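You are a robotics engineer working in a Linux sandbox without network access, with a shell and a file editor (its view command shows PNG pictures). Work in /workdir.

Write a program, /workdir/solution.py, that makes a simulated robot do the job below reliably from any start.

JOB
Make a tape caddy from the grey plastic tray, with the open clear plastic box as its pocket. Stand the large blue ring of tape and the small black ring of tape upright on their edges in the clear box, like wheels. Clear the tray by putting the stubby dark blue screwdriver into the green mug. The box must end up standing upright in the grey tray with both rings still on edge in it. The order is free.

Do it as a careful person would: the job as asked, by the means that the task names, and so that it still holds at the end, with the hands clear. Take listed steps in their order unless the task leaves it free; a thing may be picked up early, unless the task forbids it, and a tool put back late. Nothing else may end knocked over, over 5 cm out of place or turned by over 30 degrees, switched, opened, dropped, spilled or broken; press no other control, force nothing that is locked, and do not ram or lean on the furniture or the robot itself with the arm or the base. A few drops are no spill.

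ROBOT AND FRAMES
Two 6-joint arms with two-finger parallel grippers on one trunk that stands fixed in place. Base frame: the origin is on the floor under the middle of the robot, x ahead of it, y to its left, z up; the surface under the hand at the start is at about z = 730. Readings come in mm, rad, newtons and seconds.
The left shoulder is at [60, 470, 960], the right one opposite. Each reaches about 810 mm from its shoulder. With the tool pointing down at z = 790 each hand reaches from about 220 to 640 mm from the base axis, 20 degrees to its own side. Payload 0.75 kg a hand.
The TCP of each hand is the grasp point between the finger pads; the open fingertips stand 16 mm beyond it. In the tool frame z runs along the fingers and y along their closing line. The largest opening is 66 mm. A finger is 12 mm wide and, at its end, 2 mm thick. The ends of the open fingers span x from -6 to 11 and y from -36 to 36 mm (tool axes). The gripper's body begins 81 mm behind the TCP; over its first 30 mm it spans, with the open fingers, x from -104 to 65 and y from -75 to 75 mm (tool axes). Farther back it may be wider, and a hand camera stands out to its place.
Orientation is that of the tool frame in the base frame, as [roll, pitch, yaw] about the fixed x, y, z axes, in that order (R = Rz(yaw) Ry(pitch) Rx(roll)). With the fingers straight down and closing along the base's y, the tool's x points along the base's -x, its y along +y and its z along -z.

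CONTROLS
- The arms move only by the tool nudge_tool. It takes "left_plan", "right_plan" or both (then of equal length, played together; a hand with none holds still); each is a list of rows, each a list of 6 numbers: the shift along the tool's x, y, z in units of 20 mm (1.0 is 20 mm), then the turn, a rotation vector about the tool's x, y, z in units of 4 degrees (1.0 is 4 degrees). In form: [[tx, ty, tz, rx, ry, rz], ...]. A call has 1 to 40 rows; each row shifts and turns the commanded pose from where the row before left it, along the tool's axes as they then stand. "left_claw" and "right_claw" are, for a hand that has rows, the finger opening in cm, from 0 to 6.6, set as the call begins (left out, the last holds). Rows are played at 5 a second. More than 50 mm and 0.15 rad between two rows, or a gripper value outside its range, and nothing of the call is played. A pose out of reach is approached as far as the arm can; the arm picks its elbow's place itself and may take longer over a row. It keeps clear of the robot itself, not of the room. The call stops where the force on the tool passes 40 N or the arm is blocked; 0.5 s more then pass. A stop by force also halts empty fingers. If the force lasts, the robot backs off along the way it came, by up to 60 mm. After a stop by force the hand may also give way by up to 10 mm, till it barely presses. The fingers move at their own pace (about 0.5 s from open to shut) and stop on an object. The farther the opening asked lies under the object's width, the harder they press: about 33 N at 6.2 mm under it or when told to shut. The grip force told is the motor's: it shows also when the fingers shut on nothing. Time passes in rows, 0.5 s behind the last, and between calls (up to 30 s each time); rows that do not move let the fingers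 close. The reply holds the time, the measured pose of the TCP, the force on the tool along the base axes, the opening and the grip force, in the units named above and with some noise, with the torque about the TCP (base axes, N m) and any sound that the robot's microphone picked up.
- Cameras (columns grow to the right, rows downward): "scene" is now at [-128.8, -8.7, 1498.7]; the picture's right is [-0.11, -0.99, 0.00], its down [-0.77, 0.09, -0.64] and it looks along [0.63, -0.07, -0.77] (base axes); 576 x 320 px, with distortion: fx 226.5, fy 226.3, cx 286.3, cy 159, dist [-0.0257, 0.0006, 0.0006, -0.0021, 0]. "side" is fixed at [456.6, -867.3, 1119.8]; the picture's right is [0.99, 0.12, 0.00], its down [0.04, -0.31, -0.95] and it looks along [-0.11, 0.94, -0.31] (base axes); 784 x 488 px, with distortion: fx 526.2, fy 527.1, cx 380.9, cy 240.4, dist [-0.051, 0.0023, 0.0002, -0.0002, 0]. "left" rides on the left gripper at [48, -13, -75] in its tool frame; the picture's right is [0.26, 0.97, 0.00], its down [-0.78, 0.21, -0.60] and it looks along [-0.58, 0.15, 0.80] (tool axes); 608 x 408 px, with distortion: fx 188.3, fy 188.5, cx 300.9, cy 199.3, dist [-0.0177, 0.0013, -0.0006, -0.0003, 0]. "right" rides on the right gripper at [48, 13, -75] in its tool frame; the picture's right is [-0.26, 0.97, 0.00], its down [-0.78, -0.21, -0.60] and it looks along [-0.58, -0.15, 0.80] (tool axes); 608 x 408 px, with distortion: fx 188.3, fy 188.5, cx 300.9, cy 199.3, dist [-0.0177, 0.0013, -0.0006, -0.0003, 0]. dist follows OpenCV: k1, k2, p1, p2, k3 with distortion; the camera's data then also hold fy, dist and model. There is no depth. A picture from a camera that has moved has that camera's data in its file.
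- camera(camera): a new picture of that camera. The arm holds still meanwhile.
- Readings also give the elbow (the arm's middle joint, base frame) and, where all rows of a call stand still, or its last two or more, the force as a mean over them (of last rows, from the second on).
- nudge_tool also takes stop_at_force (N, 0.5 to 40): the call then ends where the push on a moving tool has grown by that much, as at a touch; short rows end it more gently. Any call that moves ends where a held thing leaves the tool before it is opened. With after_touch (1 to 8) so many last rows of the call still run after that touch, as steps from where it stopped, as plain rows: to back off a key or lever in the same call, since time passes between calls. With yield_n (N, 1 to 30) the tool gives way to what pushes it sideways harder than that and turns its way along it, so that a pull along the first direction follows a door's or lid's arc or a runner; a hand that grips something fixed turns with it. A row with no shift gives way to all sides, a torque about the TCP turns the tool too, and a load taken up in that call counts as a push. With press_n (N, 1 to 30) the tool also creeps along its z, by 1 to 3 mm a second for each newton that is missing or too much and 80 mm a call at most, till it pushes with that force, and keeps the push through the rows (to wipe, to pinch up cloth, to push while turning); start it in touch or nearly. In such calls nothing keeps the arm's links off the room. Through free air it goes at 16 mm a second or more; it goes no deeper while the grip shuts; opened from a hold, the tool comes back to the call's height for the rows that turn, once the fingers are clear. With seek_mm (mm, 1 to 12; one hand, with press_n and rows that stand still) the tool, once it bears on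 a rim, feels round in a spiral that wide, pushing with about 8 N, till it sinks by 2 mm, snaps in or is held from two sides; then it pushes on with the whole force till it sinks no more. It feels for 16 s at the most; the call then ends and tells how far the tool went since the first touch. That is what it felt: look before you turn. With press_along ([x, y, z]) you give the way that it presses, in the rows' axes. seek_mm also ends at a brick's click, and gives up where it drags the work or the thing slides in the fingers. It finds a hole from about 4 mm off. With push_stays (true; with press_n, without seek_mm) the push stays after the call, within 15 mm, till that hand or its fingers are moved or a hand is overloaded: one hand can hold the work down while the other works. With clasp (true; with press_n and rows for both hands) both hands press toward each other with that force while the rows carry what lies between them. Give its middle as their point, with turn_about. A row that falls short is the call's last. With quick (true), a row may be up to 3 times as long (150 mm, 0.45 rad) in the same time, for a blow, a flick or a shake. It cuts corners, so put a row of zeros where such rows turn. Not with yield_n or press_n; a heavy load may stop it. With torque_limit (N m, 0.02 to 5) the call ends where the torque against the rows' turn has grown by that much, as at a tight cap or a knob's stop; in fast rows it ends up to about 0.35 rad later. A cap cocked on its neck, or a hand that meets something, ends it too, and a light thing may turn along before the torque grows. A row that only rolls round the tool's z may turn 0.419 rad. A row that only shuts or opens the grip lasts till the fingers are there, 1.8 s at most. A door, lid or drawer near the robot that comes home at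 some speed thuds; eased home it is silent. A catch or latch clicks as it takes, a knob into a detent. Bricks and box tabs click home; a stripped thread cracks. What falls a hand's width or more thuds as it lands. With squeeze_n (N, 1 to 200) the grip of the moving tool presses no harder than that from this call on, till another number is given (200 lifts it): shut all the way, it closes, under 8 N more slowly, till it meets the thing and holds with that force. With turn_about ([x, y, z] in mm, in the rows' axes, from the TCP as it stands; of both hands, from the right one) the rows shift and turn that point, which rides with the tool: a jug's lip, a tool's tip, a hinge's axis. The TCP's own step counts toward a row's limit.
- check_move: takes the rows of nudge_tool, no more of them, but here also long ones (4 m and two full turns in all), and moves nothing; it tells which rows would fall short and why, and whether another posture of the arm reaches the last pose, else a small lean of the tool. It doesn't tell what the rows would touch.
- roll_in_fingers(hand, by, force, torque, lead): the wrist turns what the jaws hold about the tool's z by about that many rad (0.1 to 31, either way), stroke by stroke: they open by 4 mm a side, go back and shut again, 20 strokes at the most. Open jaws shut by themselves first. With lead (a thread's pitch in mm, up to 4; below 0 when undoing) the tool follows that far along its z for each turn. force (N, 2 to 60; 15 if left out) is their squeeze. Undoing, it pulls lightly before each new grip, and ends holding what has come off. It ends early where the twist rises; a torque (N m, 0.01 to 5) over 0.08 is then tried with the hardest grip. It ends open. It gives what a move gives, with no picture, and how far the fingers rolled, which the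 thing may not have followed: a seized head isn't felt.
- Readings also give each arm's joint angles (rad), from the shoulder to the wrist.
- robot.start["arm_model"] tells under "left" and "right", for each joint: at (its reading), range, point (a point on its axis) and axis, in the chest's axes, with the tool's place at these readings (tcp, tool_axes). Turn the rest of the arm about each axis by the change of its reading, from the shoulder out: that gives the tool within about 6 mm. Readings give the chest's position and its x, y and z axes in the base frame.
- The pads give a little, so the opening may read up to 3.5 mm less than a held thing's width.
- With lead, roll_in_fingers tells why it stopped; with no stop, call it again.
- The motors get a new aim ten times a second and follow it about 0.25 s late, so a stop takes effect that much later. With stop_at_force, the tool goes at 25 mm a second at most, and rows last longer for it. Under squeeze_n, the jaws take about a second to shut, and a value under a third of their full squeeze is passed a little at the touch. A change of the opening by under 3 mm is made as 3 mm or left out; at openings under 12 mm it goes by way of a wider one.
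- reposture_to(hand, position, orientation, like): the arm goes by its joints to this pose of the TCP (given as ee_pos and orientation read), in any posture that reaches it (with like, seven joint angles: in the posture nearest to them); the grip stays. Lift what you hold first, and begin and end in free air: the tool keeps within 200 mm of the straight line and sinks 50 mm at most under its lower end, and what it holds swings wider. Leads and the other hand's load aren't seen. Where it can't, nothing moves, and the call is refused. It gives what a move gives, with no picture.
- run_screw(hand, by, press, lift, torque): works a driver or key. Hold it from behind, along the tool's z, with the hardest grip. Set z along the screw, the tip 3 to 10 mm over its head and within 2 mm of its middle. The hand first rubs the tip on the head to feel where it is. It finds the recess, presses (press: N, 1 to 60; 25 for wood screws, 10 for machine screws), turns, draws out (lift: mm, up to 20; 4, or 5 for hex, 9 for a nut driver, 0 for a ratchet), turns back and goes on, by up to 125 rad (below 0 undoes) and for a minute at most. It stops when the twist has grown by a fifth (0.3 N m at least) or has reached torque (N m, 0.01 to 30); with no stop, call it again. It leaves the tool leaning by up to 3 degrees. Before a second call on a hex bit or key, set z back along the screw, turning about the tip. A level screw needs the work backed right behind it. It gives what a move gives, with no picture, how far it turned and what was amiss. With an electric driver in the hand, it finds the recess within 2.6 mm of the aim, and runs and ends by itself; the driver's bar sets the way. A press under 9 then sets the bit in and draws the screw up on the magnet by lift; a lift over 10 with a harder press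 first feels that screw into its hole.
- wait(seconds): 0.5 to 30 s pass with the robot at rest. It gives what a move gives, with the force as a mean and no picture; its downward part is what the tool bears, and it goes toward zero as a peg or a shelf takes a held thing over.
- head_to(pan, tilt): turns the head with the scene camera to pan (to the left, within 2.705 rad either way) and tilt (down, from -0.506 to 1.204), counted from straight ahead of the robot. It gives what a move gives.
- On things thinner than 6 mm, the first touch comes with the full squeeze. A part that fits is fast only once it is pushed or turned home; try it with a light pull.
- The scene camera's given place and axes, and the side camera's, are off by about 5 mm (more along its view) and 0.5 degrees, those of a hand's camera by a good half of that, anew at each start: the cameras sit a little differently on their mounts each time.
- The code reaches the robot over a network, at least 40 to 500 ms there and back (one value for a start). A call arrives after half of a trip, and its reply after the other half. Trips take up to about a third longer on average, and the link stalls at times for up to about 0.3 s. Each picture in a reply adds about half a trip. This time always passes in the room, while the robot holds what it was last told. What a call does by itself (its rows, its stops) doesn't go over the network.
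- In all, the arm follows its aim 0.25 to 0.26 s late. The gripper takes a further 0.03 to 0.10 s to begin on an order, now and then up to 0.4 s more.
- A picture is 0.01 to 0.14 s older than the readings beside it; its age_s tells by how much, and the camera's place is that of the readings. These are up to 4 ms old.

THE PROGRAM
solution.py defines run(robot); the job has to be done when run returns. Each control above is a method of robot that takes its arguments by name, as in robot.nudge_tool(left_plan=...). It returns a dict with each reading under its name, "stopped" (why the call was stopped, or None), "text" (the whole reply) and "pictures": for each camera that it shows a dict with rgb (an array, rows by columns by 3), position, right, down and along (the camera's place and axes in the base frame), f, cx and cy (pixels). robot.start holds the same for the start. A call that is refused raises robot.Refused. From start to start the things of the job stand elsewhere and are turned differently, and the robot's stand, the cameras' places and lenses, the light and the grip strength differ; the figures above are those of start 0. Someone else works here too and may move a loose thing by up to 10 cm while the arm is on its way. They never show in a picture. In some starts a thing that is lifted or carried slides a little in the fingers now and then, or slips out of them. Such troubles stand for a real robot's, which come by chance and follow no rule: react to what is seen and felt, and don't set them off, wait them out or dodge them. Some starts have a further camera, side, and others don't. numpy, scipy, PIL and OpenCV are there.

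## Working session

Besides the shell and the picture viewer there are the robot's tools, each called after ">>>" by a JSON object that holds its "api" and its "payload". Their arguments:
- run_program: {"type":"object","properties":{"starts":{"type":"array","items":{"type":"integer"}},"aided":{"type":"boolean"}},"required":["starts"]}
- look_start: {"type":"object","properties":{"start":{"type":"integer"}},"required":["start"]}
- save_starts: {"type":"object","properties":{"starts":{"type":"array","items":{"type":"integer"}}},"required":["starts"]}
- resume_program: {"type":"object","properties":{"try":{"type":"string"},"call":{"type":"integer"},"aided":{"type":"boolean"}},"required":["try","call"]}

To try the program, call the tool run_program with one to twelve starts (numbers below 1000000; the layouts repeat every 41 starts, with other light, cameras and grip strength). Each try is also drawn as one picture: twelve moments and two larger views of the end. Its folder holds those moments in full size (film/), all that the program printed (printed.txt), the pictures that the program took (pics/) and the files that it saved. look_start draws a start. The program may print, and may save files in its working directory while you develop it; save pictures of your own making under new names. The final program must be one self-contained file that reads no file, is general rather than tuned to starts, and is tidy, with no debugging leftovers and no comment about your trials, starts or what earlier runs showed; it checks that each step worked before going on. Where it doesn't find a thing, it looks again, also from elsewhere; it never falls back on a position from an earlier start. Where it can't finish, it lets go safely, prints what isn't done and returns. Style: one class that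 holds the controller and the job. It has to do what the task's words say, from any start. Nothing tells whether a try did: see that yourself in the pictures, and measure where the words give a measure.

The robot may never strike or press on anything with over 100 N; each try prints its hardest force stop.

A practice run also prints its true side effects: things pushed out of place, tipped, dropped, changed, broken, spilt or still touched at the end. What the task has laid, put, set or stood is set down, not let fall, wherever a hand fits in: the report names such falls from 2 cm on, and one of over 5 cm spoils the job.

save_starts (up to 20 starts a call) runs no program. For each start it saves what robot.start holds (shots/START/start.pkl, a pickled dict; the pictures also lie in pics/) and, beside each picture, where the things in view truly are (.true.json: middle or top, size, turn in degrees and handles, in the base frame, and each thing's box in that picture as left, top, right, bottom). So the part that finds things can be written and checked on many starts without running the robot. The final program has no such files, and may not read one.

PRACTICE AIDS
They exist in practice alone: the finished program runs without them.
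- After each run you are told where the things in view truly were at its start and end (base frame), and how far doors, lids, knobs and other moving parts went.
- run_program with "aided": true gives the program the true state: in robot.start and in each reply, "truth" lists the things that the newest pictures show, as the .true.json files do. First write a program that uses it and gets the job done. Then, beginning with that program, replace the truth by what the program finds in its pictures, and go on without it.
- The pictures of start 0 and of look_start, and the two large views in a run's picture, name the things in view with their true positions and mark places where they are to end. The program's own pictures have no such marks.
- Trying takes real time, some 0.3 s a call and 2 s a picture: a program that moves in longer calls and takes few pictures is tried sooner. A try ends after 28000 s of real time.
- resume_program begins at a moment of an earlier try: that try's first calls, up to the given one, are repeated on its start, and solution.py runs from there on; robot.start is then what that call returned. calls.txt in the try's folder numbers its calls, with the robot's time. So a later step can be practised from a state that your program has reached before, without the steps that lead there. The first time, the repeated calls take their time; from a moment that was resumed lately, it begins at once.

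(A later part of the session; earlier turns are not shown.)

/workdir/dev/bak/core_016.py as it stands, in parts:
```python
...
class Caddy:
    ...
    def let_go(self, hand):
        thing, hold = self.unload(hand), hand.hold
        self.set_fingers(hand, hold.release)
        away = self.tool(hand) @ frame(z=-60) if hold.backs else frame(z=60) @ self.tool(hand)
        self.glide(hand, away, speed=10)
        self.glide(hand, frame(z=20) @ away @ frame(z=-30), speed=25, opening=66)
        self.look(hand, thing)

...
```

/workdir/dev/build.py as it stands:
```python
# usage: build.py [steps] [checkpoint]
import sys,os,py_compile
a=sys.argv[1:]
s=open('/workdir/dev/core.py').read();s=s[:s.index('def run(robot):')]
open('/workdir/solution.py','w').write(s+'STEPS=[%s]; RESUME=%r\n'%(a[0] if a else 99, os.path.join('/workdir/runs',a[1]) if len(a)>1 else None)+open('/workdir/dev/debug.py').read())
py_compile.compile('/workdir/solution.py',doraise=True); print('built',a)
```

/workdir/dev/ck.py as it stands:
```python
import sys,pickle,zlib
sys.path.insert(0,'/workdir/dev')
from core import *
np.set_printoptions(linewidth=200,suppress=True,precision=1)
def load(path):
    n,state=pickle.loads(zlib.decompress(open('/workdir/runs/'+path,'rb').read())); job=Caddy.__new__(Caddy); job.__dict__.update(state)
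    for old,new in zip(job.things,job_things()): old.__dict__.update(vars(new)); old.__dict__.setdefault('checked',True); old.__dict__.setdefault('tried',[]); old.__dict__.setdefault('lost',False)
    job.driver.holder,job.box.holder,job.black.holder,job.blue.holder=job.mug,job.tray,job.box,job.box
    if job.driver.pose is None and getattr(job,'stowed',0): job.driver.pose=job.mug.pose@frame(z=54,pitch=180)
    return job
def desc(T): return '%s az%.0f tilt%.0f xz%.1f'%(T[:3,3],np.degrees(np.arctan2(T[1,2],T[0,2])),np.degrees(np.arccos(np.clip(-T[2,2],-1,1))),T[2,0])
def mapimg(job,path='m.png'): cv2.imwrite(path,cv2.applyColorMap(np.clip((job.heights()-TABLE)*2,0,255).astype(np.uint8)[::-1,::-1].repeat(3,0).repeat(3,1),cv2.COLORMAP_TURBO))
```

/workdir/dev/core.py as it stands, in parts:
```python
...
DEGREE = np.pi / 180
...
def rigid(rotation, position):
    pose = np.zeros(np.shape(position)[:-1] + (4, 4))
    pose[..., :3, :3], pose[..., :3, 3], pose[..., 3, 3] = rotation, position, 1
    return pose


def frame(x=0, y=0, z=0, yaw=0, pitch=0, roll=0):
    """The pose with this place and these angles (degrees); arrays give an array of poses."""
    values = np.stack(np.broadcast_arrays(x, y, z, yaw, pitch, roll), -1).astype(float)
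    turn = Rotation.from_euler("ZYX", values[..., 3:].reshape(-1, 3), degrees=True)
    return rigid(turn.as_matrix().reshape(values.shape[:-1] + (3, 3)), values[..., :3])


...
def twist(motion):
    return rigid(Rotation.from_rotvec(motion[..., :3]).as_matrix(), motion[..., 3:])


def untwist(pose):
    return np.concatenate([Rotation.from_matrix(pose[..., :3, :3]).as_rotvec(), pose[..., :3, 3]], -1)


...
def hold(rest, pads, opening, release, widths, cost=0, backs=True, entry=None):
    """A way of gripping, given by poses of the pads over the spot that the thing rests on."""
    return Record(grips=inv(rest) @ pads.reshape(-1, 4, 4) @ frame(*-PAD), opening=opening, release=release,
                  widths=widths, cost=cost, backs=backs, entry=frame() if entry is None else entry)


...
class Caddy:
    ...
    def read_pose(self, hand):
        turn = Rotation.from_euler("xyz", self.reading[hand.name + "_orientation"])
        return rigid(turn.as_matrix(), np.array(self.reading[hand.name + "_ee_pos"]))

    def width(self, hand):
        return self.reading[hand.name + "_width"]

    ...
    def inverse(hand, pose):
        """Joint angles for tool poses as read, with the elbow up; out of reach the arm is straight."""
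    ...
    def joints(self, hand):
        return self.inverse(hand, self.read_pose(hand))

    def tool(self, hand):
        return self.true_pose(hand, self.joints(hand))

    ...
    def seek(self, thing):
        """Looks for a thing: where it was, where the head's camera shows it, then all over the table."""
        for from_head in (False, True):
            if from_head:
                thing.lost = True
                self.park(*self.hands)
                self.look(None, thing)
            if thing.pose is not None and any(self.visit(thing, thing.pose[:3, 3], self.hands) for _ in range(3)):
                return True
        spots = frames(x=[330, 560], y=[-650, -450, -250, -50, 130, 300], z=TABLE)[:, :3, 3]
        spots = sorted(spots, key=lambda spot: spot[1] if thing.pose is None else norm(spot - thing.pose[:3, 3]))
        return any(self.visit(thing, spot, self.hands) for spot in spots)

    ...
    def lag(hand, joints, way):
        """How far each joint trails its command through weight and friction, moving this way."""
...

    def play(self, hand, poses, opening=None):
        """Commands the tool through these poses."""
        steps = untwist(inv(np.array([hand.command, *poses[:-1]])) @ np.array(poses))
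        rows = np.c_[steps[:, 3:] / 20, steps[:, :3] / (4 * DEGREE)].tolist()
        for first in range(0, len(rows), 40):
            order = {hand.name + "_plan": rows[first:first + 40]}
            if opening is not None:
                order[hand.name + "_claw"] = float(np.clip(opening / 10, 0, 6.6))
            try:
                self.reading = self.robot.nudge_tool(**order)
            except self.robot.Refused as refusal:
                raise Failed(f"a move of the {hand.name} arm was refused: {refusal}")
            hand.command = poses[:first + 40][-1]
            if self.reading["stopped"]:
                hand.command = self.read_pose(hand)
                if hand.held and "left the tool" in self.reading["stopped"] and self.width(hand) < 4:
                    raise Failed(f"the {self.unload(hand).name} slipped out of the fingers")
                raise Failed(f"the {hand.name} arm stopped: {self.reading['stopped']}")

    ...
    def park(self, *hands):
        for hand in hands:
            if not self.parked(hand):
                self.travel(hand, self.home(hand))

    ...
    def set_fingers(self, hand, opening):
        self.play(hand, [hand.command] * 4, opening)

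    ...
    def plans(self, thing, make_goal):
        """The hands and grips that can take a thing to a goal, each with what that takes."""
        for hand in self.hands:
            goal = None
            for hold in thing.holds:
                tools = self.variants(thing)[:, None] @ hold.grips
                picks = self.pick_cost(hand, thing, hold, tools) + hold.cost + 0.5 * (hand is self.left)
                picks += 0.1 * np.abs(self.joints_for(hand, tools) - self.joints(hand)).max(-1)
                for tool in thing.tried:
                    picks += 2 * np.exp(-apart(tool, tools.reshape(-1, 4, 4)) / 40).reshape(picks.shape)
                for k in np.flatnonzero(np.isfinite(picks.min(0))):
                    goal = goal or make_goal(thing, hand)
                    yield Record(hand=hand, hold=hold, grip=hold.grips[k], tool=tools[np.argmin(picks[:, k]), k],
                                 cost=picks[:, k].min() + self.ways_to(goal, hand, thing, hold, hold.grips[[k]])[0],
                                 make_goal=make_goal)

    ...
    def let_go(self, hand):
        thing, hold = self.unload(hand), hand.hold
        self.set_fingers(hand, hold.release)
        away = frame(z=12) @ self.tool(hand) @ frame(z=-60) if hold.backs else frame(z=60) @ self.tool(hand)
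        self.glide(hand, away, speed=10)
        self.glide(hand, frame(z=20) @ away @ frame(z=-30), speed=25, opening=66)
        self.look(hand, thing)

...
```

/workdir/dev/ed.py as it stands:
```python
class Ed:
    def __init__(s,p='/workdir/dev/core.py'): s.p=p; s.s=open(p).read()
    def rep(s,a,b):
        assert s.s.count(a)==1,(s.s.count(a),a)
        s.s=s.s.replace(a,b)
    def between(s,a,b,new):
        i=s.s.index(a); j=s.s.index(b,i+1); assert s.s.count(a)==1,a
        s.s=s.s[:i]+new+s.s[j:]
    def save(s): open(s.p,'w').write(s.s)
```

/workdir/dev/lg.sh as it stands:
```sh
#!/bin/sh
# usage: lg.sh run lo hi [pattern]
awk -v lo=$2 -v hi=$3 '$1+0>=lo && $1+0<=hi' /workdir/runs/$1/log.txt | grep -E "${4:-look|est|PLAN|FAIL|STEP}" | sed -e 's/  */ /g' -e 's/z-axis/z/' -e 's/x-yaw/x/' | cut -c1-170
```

```bash
cd /workdir/dev; ./lg.sh 019_start47 138 230 "glide|fingers|FAIL|PLAN|travel" | cut -c1-130; ./lg.sh 019_start47 200 228 "est" | cut -c1-150
```

```text
138 fingers 0 18.2 [ 555.4 -444.1 787.2]
139 glide r [ 555.4 -444.1 822.2] az30 tilt12 xz0.2 err [-1.8 0.1 -1.4] [ 0.2 -0.5 -0.3] n1 F [ -0.4 -0.1 -10.3] w 18.2
143 travel r [ 645.2 -183.9 872.9] az-3 tilt25 xz0.4 err [ 1.9 -2. -11. ] q [ 30 68 28 -15 63 -139] rows 95 w 18.2
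148 glide r [ 645.2 -185. 860.1] az-3 tilt25 xz0.4 err [2.5 1.4 5.3] [0.3 0.5 0.1] n4 F [ 8.7 5.5 -6.7] w 18.2
152 glide r [ 645.2 -185. 842.1] az-3 tilt25 xz0.4 err [1.6 1. 5.5] [ 0.2 0.5 -0.1] n4 F [-2.4 -1.8 -8.3] w 18.2
153 glide r [ 645.2 -185. 822.1] az-3 tilt25 xz0.4 err [-0.2 0.2 -1.5] [-0.2 -0.2 -0.2] n1 F [-23. -13.6 2.5] w 18.2
157 glide r [ 645.2 -185. 802.1] az-3 tilt25 xz0.4 err [3.4 1.2 5.7] [0.4 0.6 0.3] n4 F [15.4 7.8 -6.8] w 18.2
157 PLACE FAILED something is in the way of the black ring
158 glide r [ 648.7 -183.8 842.7] az-2 tilt25 xz0.4 err [ 3.9 1.8 10. ] [0.1 0.7 0.3] n1 F [ 0.7 0. -9.2] w 18.2
160 travel r [ 645.3 -185.3 874.2] az-3 tilt24 xz0.4 err [3.8 2.7 8.6] q [ 30 66 28 -15 63 -139] rows 4 w 18.2
165 glide r [ 645.5 -185.6 860.7] az-2 tilt24 xz0.4 err [2.3 2.3 5.8] [0.6 0.5 0.3] n4 F [-5.2 -3.7 2.7] w 18.2
165 PLACE FAILED something is in the way of the black ring
166 glide r [ 647.8 -183.3 901.5] az-1 tilt25 xz0.4 err [ 5.1 2.1 18.4] [0.6 1.6 0.5] n1 F [13.9 8.8 -1.1] w 18.2
168 travel r [ 646.2 -185.9 875.6] az-2 tilt23 xz0.4 err [3. 3.2 6.8] q [ 30 68 25 -13 66 -140] rows 4 w 18.2
173 glide r [ 646.2 -185.8 860.9] az-2 tilt23 xz0.4 err [2.7 0.6 5.7] [0.4 0.5 0.5] n4 F [16.9 11.4 0.4] w 18.2
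173 PLACE FAILED something is in the way of the black ring
174 glide r [ 648.9 -185.2 901.7] az-1 tilt24 xz0.4 err [ 3.4 1.8 19.6] [0.9 1.4 0.5] n1 F [-18.4 -10.6 -6.2] w 18.2
177 travel r [ 476.2 -182.1 820.5] az39 tilt14 xz-0.2 err [0.3 2.5 9. ] q [35 42 81 1 40 -9] rows 42 w 18.2
181 glide r [ 477.5 -181.8 795.8] az41 tilt13 xz-0.2 err [1. 0.5 1.6] [ 0. -0.3 -0.2] n3 F [-10.4 -8.2 2.8] w 18.2
182 glide r [ 477.5 -181.8 787.8] az41 tilt13 xz-0.2 err [-0.3 0.7 2. ] [-0.2 -0.2 0.6] n1 F [-6.1 -3.2 7.1] w 18.2
183 fingers 28 28.1 [ 476.2 -181.7 786.4]
184 glide r [ 476.2 -181.7 846.4] az43 tilt13 xz-0.2 err [2. 0.6 7.4] [ 0.7 -1. -0.1] n1 F [ 0.5 -0.4 -8.1] w 28.1
185 glide r [ 471.3 -186.3 895.6] az43 tilt13 xz-0.2 err [-0.7 1. 4.6] [ 0.1 -0.6 -0. ] n1 F [ 1.1 0.8 -8.7] w 66.1
186 PLAN black ring right final hold 0 cost 2.71 [ 455.1 -204.8 789. ] az43 tilt0 xz-0.0 cpu 43
187 travel r [ 455.1 -204.8 884. ] az43 tilt0 xz-0.0 err [-0.9 -0.3 0.4] q [34 40 73 0 66 -8] rows 4 w 66.1
189 glide r [ 456.1 -204. 829. ] az44 tilt0 xz-0.0 err [-0.5 -1.6 -1.7] [ 0. 0.5 -0.4] n1 F [3.5 1. 5.6] w 66.1
191 glide r [ 455.7 -203.5 815. ] az44 tilt0 xz-0.0 err [ 0. 0.2 -0.8] [0. 0.2 0.3] n1 F [0.6 0.1 4.5] w 66.1
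192 glide r [ 455.7 -203.5 789. ] az44 tilt0 xz-0.0 err [-1.1 0.7 -0.6] [-0.2 -0.2 0.2] n1 F [-1.6 -0.6 5.1] w 66.1
193 fingers 0 18.2 [ 454.7 -202.8 787.9]
194 glide r [ 454.7 -202.8 822.9] az86 tilt0 xz-0.0 err [2. 0.8 3. ] [ 0.1 -0.3 0.1] n1 F [ -1.2 0.6 -11.1] w 18.2
197 travel r [ 642.4 -184.8 868.7] az-9 tilt35 xz0.6 err [ 2.3 2.2 -0.7] q [ 33 61 44 -29 49 -125] rows 42 w 18.2
200 glide r [ 642.1 -185.2 855.4] az-7 tilt36 xz0.6 err [ 0.5 0.3 -1.5] [-0. -0.2 -0.5] n2 F [-0.2 1.5 -8.5] w 18.2
201 glide r [ 642.1 -185.2 837.4] az-7 tilt36 xz0.6 err [ 1.5 -0.4 -0.4] [ 0.3 0.2 -0.2] n1 F [3.9 3.2 5.1] w 18.2
205 glide r [ 642.1 -185.2 817.4] az-7 tilt36 xz0.6 err [ 0.3 -0.1 1.5] [ 0.1 0.2 -0.3] n4 F [ 5. 4.2 -8. ] w 18.2
207 glide r [ 642.1 -185.2 797.4] az-7 tilt36 xz0.6 err [ 0.7 -0.3 0.2] [0.2 0. 0.1] n2 F [-6.5 -4.4 4.7] w 18.2
208 glide r [ 642.1 -185.2 790.9] az-7 tilt36 xz0.6 err [ 0.7 -1. 0.7] [-0.1 0.1 0.3] n1 F [-12.9 -10. 6.9] w 18.2
209 fingers 28 28.1 [ 642.2 -185.3 790.3]
210 glide r [ 642.2 -185.3 850.3] az-8 tilt36 xz0.6 err [-0.8 0.5 0.8] [-0.2 -0.4 0.3] n1 F [ 4.8 3. -8.9] w 28.1
211 glide r [ 624.9 -183. 894.7] az-8 tilt36 xz0.6 err [ 2. -0.8 1.8] [0.3 0.3 0.2] n1 F [21. 13.3 -4. ] w 66.1
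214 travel r [ 586.7 -262.9 899.1] az40 tilt30 xz0.5 err [-1. -1.5 0.3] q [ 18 40 74 17 38 149] rows 73 w 66.1
215 PLAN blue ring right final hold 1 cost 3.24 [397.5 82.8 752.4] az84 tilt32 xz-0.5 cpu 46
217 travel r [392.2 32.8 832.9] az84 tilt32 xz-0.5 err [-0.1 -3.3 -3.8] q [ 52 54 65 27 36 -49] rows 51 w 66.1
220 glide r [395.1 61.6 786.3] az84 tilt32 xz-0.5 err [ 1.2 -0.6 -0.1] [0.2 0.3 0.8] n2 F [-13.8 -16.2 4.8] w 66.1
222 glide r [395.2 68.2 774.4] az84 tilt32 xz-0.5 err [-0.7 -1.5 -0.4] [-0. 0.2 0.8] n1 F [ -9.2 -13.1 5.8] w 41.9
223 glide r [396.7 81.9 752.4] az84 tilt32 xz-0.5 err [ 4.2 -3.5 0.9] [ 0.7 0.7 -0.7] n1 F [-14.1 -20.7 9.7] w 42.1
224 fingers 0 18.4 [397.5 80.8 753.4]
225 glide r [397.5 80.8 788.4] az83 tilt31 xz-0.5 err [ 2.4 -5. -5.7] [ 0.6 1.5 -0.6] n1 F [ 12.7 17.6 -10.8] w 18.4
228 travel r [ 687.1 -221.5 909.4] az60 tilt71 xz0.6 err [ 0.7 -2.3 -6.3] q [ 9 62 55 88 45 20] rows 50 w 18.4
230 travel r [ 575.7 -309.5 923.8] az100 tilt30 xz0.5 err [ 3.5 -1.5 2.4] q [ 7 52 48 30 81 83] rows 21 w 18.4
212 est [ 650.7 -182.7 768.9] z 81.6 89.8 x -8.2 | true [649.0, -181.0, 769.0] -8.0 90 [729.0, 809.0]
215 est [ 658.7 -201.9 734.6] z -164.5 0.1 x -5.5 | true [656.0, -192.0, 764.0] -9.0 0 [734.0, 795.0]
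218 est [444.4 79.4 742.8] z -125.8 0.1 x -4.6 | true [444.0, 79.0, 742.0] 89.0 0 [730.0, 755.0]
221 est [443.8 78.7 742.9] z -102.2 0.1 x -2.3 | true [444.0, 79.0, 742.0] 89.0 0 [730.0, 755.0]
226 est [447.1 70.8 777.1] z 143.9 2.3 x 83.3 | true [447.0, 72.0, 773.0] 85.0 2 [758.0, 788.0]
```

```bash
cd /workdir/dev; cat > jq.py <<'EOF'
from ck import *
import glob
np.set_printoptions(precision=2)
d='/workdir/runs/'+sys.argv[1]; lo,hi=map(int,sys.argv[2:4]); L=pickle.load(open(d+'/log.pkl','rb')); job=load(sorted(glob.glob(d+'/ck*'))[0][14:]); h=job.right
job.reading=L[0][2]; cmd=job.read_pose(h)
for n,(name,k,r) in enumerate(L):
    if 'right_plan' in k:
        for row in np.array(k['right_plan']): cmd=cmd@twist(np.r_[row[3:]*4*DEGREE,row[:3]*20])
        job.reading=r
        if r['stopped']: cmd=job.read_pose(h)
        if lo<=n<=hi: q=job.joints(h); c=job.inverse(h,cmd); print(n,len(k['right_plan']),'q',np.degrees(q[1:3]),'lead',np.degrees(c-q)[[0,1,2,4]],'read',np.degrees(r['right_joint angles'])[1:4],r['text'][:0],'short' in r['text'])
print(L[hi][2]['text'][:300])
EOF
python3 jq.py 019_start47 139 174; tail -4 ../runs/019_start47/log.txt | cut -c1-250
```

```text
139 6 q [43.2  80.99] lead [ 0.09 -2.02  0.28 -0.62] read [32.03  0.   92.3 ]  False
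141 40 q [50.38 59.43] lead [ 0.11  0.19  0.25 -0.39] read [39.19  0.   70.59]  False
142 40 q [66.22 25.61] lead [ 0.04 -1.11  2.8  -1.95] read [55.    0.   36.78]  False
143 15 q [68.16 27.98] lead [ 0.05 -1.31  2.41 -1.43] read [56.89  0.   39.19]  False
145 2 q [67.65 29.9 ] lead [ 0.02 -3.43  2.6  -1.71] read [56.38  0.   41.2 ]  False
146 2 q [67.6  29.84] lead [ 0.14 -3.8   2.84 -1.93] read [56.32  0.   41.2 ]  False
147 2 q [67.16 29.9 ] lead [ 0.13 -3.78  2.78 -1.89] read [55.92  0.   41.2 ]  False
148 2 q [66.88 30.01] lead [ 0.14 -3.67  2.67 -1.81] read [55.58  0.   41.31]  False
149 5 q [68.25 31.93] lead [ 0.1  -0.43  2.25 -1.43] read [57.01  0.   43.2 ]  False
150 2 q [67.82 31.99] lead [-0.03 -3.6   2.19 -1.43] read [56.61  0.   43.32]  False
151 2 q [67.8  31.93] lead [-0.11 -3.59  2.25 -1.65] read [56.49  0.   43.2 ]  False
152 2 q [67.54 32.15] lead [-0.09 -3.34  2.03 -1.6 ] read [56.38  0.   43.09]  False
153 5 q [69.53 33.3 ] lead [-0.13 -0.66  2.06 -1.86] read [58.38  0.   44.4 ]  False
154 4 q [70.69 33.73] lead [-0.14 -0.46  2.34 -1.62] read [59.47  0.   44.92]  False
155 2 q [70.89 33.8 ] lead [-0.16 -0.6   2.26 -1.61] read [59.7   0.   44.98]  False
156 2 q [70.82 33.76] lead [ 0.04 -3.61  2.3  -1.62] read [59.59  0.   44.92]  False
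157 2 q [70.79 33.54] lead [ 0.18 -3.59  2.53 -1.67] read [59.47  0.   44.81]  False
158 6 q [68.54 29.42] lead [ 0.11 -3.87  2.54 -1.88] read [57.3   0.   40.68]  False
160 4 q [66.46 27.57] lead [-0.16 -3.86  3.53 -2.1 ] read [55.29  0.   38.67]  False
162 5 q [67.29 29.71] lead [-0.11 -1.12  2.8  -1.81] read [56.09  0.   40.91]  False
163 2 q [66.68 30.06] lead [-0.05 -3.49  2.45 -1.53] read [55.52  0.   41.31]  False
164 3 q [66.69 30.08] lead [ 0.08 -1.31  2.42 -1.58] read [55.52  0.   41.2 ]  False
165 3 q [66.71 30.03] lead [ 0.06 -0.81  2.48 -1.58] read [55.52  0.   41.31]  False
166 6 q [65.96 21.74] lead [ 0.02 -3.7   4.04 -2.47] read [54.77  0.   32.77]  False
168 4 q [67.88 24.5 ] lead [-0.27 -1.32  3.97 -2.48] read [56.72  0.   35.7 ]  False
170 5 q [68.03 27.29] lead [-0.18 -0.7   2.45 -1.48] read [56.89  0.   38.27]  False
171 2 q [68.16 27.01] lead [ 0.01 -3.16  2.74 -1.95] read [56.89  0.   38.22]  False
172 2 q [67.95 27.17] lead [-0.22 -3.53  2.58 -1.91] read [56.72  0.   38.39]  False
173 3 q [67.98 27.25] lead [-0.11 -2.17  2.5  -1.67] read [56.72  0.   38.5 ]  False
174 6 q [67.   19.11] lead [-0.09 -2.33  3.22 -2.24] read [55.81  0.   30.19]  False
clock: 377.0
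left_ee_pos: [277.7, 442.6, 1079.3]
left_orientation: [-3.109, -0.005, -3.141]
left_force: [-0.1, 0.6, -0.1]
left_ft_torque: [0.03, 0.01, -0.01]
left_width: 65.5
left_finger_force: 0.1
left_joint angles: [0.096, -0.459, 0.0, 1.951, 0.033, 1.651, 0.098]
left_elbow: [-19.0, 478.0, 1255.0]
453   travel l [ 280.   440.2 1080. ] az0 tilt0 xz-0.0 err [-0.3  3.4 -0.7] q [ -7 -15 101  -1  94  -7] rows 21 w 65.5
453 right [-0.5  0.2 -0.   0.1  1.5 -1.6] [0.2 0.  3.3] [0.2 1.6 0.6] bias [[-0.22, 0.14, 0.45, -0.23, -0.94, 0.41], [0.43, -0.19, 0.93, -0.69, -0.78, 0.41]]
453 left [-0.7  0.1 -0.2  1.4  0.6 -0.4] [2.3 2.  1.8] [ 3.  -0.8  2.9] bias [[-1.2, 0.36, 0.06, 0.55, -0.4, -0.64], [-0.35, -0.42, 0.5, 1.15, -0.19, -1.2]]
453 cpu 128 clock 1174.7
```

```bash
cd /workdir/dev; export OMP_NUM_THREADS=1; cat > fe.py <<'EOF'
from ck import *
import glob
from scipy.optimize import least_squares
np.set_printoptions(precision=2)
for a in sys.argv[1:]:
  d='/workdir/runs/'+a; L=pickle.load(open(d+'/log.pkl','rb')); job=load(sorted(glob.glob(d+'/ck*'))[0][14:])
  for h in job.hands[:1]:
    h.bias*=0; job.reading=L[0][2]; cmd=c0=job.read_pose(h); D=[]; q0=job.joints(h)
    for n,(name,k,r) in enumerate(L):
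        if h.name+'_plan' in k:
            for row in np.array(k[h.name+'_plan']): cmd=cmd@twist(np.r_[row[3:]*4*DEGREE,row[:3]*20])
            job.reading=r; q=job.joints(h)
            if r['stopped']: break
            if len(k[h.name+'_plan'])<14: D.append((cmd,q,np.sign(q-q0),np.abs(q-q0)>.6*DEGREE))
            q0=q
    C,Q,W,M=map(np.array,zip(*D)); G=np.array([job.lag(h,q,0*w) for q,w in zip(Q,W)]); F=np.array([job.lag(h,q,w) for q,w in zip(Q,W)])-G
    def res(x,full=False):
        r=(job.inverse(h,c0@twist(x[:6]*[DEGREE,DEGREE,DEGREE,1,1,1])@inv(c0)@C)-Q-G*x[6]-F*x[7:13])/DEGREE
        return r if full else r[M]
    s=least_squares(res,np.r_[np.zeros(6),np.ones(7)],loss='soft_l1',f_scale=.15); r=res(s.x,True); r0=res(np.r_[np.zeros(6),s.x[6:]],True)
    nom=untwist(inv(c0)@frame(*c0[:3,3],pitch=180))[:3]/DEGREE
    print(a[4:],'E',s.x[:6],'nominal',nom,'g%.2f'%s.x[6],'f',s.x[7:],'rms',np.array([np.median(np.abs(r[M[:,j],j])) for j in range(6)]),'was',np.array([np.median(np.abs(r0[M[:,j],j])) for j in range(6)]))
    print('     start',c0[:3,3],(c0@twist(s.x[:6]*[DEGREE,DEGREE,DEGREE,1,1,1]))[:3,3])
EOF
python3 fe.py 019_start47 019_start58 019_start69 016_start18 016_start21 016_start22
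```

```text
start47 E [ -0.49  -0.94  -0.05  -0.19   0.64 -10.54] nominal [-0.21 -0.52  0.09] g2.32 f [1.1  1.02 0.88 1.31 0.99 0.63] rms [0.06 0.16 0.22 0.17 0.25 0.16] was [0.09 0.83 1.06 0.49 0.83 0.47]
     start [ 398.  -293.2 1068.6] [ 398.29 -292.52 1079.14]
start58 E [-0.25 -1.16 -0.14  0.19  0.6  -7.94] nominal [-0.09 -0.57 -0.03] g2.28 f [1.36 0.94 1.15 1.11 0.85 0.59] rms [0.06 0.1  0.12 0.13 0.15 0.15] was [0.09 0.83 0.57 0.21 0.3  0.24]
     start [ 435.1 -373.2 1040.3] [ 434.99 -372.59 1048.24]
start69 E [-0.55 -0.75 -0.17  1.34 -0.98 -6.86] nominal [-0.26 -0.29 -0.03] g2.31 f [1.15 1.01 0.59 1.11 0.65 0.41] rms [0.08 0.14 0.21 0.18 0.21 0.16] was [0.08 0.97 0.25 0.38 0.21 0.25]
     start [ 323.9 -265.1 1073.8] [ 322.59 -266.05 1080.67]
start18 E [-0.45 -0.84 -0.09 -0.14  0.8  -6.68] nominal [-0.38 -0.51  0.21] g2.15 f [1.19 1.04 0.87 0.79 0.55 0.4 ] rms [0.09 0.16 0.24 0.2  0.25 0.21] was [0.09 0.64 0.63 0.39 0.42 0.3 ]
     start [ 331.4 -254.8 1051.5] [ 331.59 -253.95 1058.17]
start21 E [-0.62 -0.47 -0.05 -0.21  0.68 -6.03] nominal [-0.43 -0.4  -0.03] g1.79 f [1.08 0.99 1.03 1.03 1.02 0.65] rms [0.07 0.14 0.28 0.12 0.22 0.16] was [0.11 0.43 0.72 0.44 0.35 0.29]
     start [ 354.1 -223.  1037. ] [ 354.35 -222.27 1043.02]
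start22 E [-0.46 -0.5  -0.09  0.12  0.44 -4.42] nominal [-0.38 -0.52  0.04] g1.84 f [1.15 0.92 0.91 1.46 0.81 0.64] rms [0.06 0.15 0.26 0.3  0.14 0.21] was [0.12 0.3  0.69 0.49 0.3  0.37]
     start [ 337.  -248.5 1092. ] [ 336.92 -248.03 1096.42]
```

```bash
cd /workdir/dev; export OMP_NUM_THREADS=1; python3 - <<'EOF'
from ed import Ed
e=Ed()
e.rep('''        self.park(*self.hands)
        self.reading = self.robot.head_to(pan=-0.1, tilt=0.9)''','''        for hand in self.hands:
            self.take_over(hand)
        self.park(*self.hands)
        self.reading = self.robot.head_to(pan=-0.1, tilt=0.9)''')
e.rep('''    def play(self, hand, poses, opening=None):''','''    def take_over(self, hand):
        """Commands the tool to where it is, so that the pose from which all rows count is known."""
        hand.command, read = self.read_pose(hand), self.reading
        self.reading = self.robot.reposture_to(hand=hand.name, position=read[hand.name + "_ee_pos"],
                                               orientation=read[hand.name + "_orientation"],
                                               like=read[hand.name + "_joint angles"])

    def play(self, hand, poses, opening=None):''')
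e.rep("away = frame(z=12) @ self.tool(hand) @ frame(z=-60) if hold.backs","away = self.tool(hand) @ frame(z=-60) if hold.backs")
e.rep('''        self.set_fingers(hand, hold.release)
''','''        for opening in (min(self.width(hand) + 6, hold.release), hold.release):
            self.set_fingers(hand, opening)
''')
e.save()
s=open('fe.py').read()
s=s.replace("        if h.name+'_plan' in k:","        if name=='reposture_to' and k['hand']==h.name: cmd=c0=rigid(Rotation.from_euler('xyz',k['orientation']).as_matrix(),np.array(k['position'])); print(r['text'][:0],r['stopped'],r[h.name+'_ee_pos'],k['position'])\n        if h.name+'_plan' in k:").replace('job.hands[:1]','job.hands')
open('fe.py','w').write(s)
EOF
python3 build.py 2
```

```text
built ['2']
```

>>> {"api": "run_program", "payload": {"starts": [47,58], "aided": true}}

```text
start 47: the program ran to its end; ended at 192 s after 78 calls; force stops 0; side effects: none; picture: runs/020_start47/film.png
truly, at the start (base frame, mm): masking tape middle [444.0, 79.0, 742.0], turned 89.0 degrees; spares box top [365.0, -247.0, 734.0], turned 101.0 degrees; insulating tape middle [536.0, -449.0, 739.0], turned 75.0 degrees; stubby screwdriver middle [660.0, -200.0, 750.0], turned -180.0 degrees; mug middle [574.0, 229.0, 777.0], turned 171.0 degrees; spares box middle [365.0, -247.0, 760.0], turned 101.0 degrees; ball tray top [660.0, -200.0, 734.0], turned -90.0 degrees; lid middle [400.0, -500.0, 748.0], turned -180.0 degrees; usb stick middle [636.0, -375.0, 734.0], turned -110.0 degrees; ball tray middle [660.0, -200.0, 746.0], turned -90.0 degrees; sponge middle [595.0, 80.0, 746.0]
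truly, at the end (base frame, mm): masking tape middle [444.0, 79.0, 742.0], turned 89.0 degrees; spares box top [365.0, -247.0, 734.0], turned 101.0 degrees; insulating tape middle [536.0, -449.0, 739.0], turned 75.0 degrees; stubby screwdriver middle [598.0, 230.0, 784.0], turned 30.0 degrees; mug middle [574.0, 229.0, 777.0], turned 171.0 degrees; spares box middle [365.0, -247.0, 760.0], turned 101.0 degrees; ball tray top [660.0, -201.0, 734.0], turned -90.0 degrees; lid middle [400.0, -500.0, 748.0], turned -180.0 degrees
truly, parts that move: top pedestal drawer slides from 0 (shut) to 455 (open) mm: 0 at the start, 0 to 0 on the way, 0 at the end; space bar slides from 0 (shut) to 1 (open) mm: -0 at the start, -0 to -0 on the way, -0 at the end
not done: the screwdriver is not seen to stand in the mug
not done: the box is not seen to stand in the tray
not done: the black ring is not seen to stand in the box
not done: the blue ring is not seen to stand in the box

start 58: the program ran to its end; ended at 199 s after 75 calls; force stops 0; side effects: none; picture: runs/020_start58/film.png
truly, at the start (base frame, mm): masking tape middle [468.0, -3.0, 742.0], turned 21.0 degrees; spares box top [402.0, -269.0, 734.0], turned -60.0 degrees; insulating tape middle [527.0, -433.0, 739.0], turned -80.0 degrees; stubby screwdriver middle [660.0, -250.0, 750.0], turned 180.0 degrees; mug middle [589.0, 216.0, 777.0], turned -90.0 degrees; spares box middle [402.0, -269.0, 760.0], turned -60.0 degrees; ball tray top [660.0, -250.0, 734.0], turned -90.0 degrees; lid middle [400.0, -550.0, 748.0], turned 180.0 degrees; usb stick middle [636.0, -425.0, 734.0], turned -110.0 degrees; ball tray middle [660.0, -250.0, 746.0], turned -90.0 degrees; sponge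 middle [595.0, 30.0, 746.0]
truly, at the end (base frame, mm): masking tape middle [468.0, -3.0, 742.0], turned 21.0 degrees; spares box top [402.0, -269.0, 734.0], turned -60.0 degrees; insulating tape middle [527.0, -433.0, 739.0], turned -80.0 degrees; stubby screwdriver middle [675.0, 216.0, 784.0], turned -2.0 degrees; mug middle [667.0, 196.0, 777.0], turned -85.0 degrees; spares box middle [402.0, -269.0, 760.0], turned -60.0 degrees; ball tray top [659.0, -252.0, 734.0], turned -90.0 degrees; lid middle [400.0, -550.0, 748.0], turned 180.0 degrees
truly, parts that move: top pedestal drawer slides from 0 (shut) to 455 (open) mm: 0 at the start, 0 to 0 on the way, 0 at the end
not done: the screwdriver is not seen to stand in the mug
not done: the box is not seen to stand in the tray
not done: the black ring is not seen to stand in the box
not done: the blue ring is not seen to stand in the box
```

```bash
cd /workdir/dev; export OMP_NUM_THREADS=1; python3 fe.py 020_start47 020_start58 | grep -v "  start"; sed -n 1,4p ../runs/020_start47/calls.txt | cut -c1-200
```

```text
 None [398.5, -293.3, 1068.1] [398.0, -293.2, 1068.6]
start47 E [ 0.1   0.41 -0.15 -1.04  0.06  3.51] nominal [-0.21 -0.52  0.09] g1.66 f [ 0.93  1.09  0.83  1.13 -0.06  0.98] rms [0.03 0.09 0.19 0.07 0.19 0.14] was [0.05 0.41 0.21 0.21 0.29 0.16]
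 None [288.8, 32.3, 1063.3] [288.5, 32.6, 1065.4]
start47 E [ 0.22  0.08 -0.07  0.61 -0.21 -0.41] nominal [ 0.84 -0.4  -0.03] g2.19 f [0.72 0.95 0.87 0.71 1.26 0.78] rms [0.03 0.08 0.11 0.13 0.08 0.17] was [0.09 0.09 0.16 0.11 0.17 0.27]
 None [435.6, -373.2, 1039.2] [435.1, -373.2, 1040.3]
start58 E [-0.11  0.11 -0.01  0.35 -0.91  1.42] nominal [-0.09 -0.57 -0.03] g1.78 f [1.26 0.92 1.53 1.61 0.79 0.92] rms [0.03 0.17 0.15 0.03 0.27 0.13] was [0.05 0.24 0.44 0.12 0.32 0.16]
 None [290.6, 3.8, 1047.2] [290.5, 3.7, 1051.5]
start58 E [-0.01 -0.07 -0.02  0.47  0.21 -0.46] nominal [ 0.72 -0.29 -0.03] g2.29 f [0.81 0.99 0.78 0.17 1.61 0.13] rms [0.03 0.05 0.12 0.21 0.16 0.31] was [0.04 0.18 0.16 0.32 0.14 0.25]
1 0.9 s reposture_to
2 1.7 s reposture_to
3 4.8 s nudge_tool
4 9.4 s nudge_tool
```

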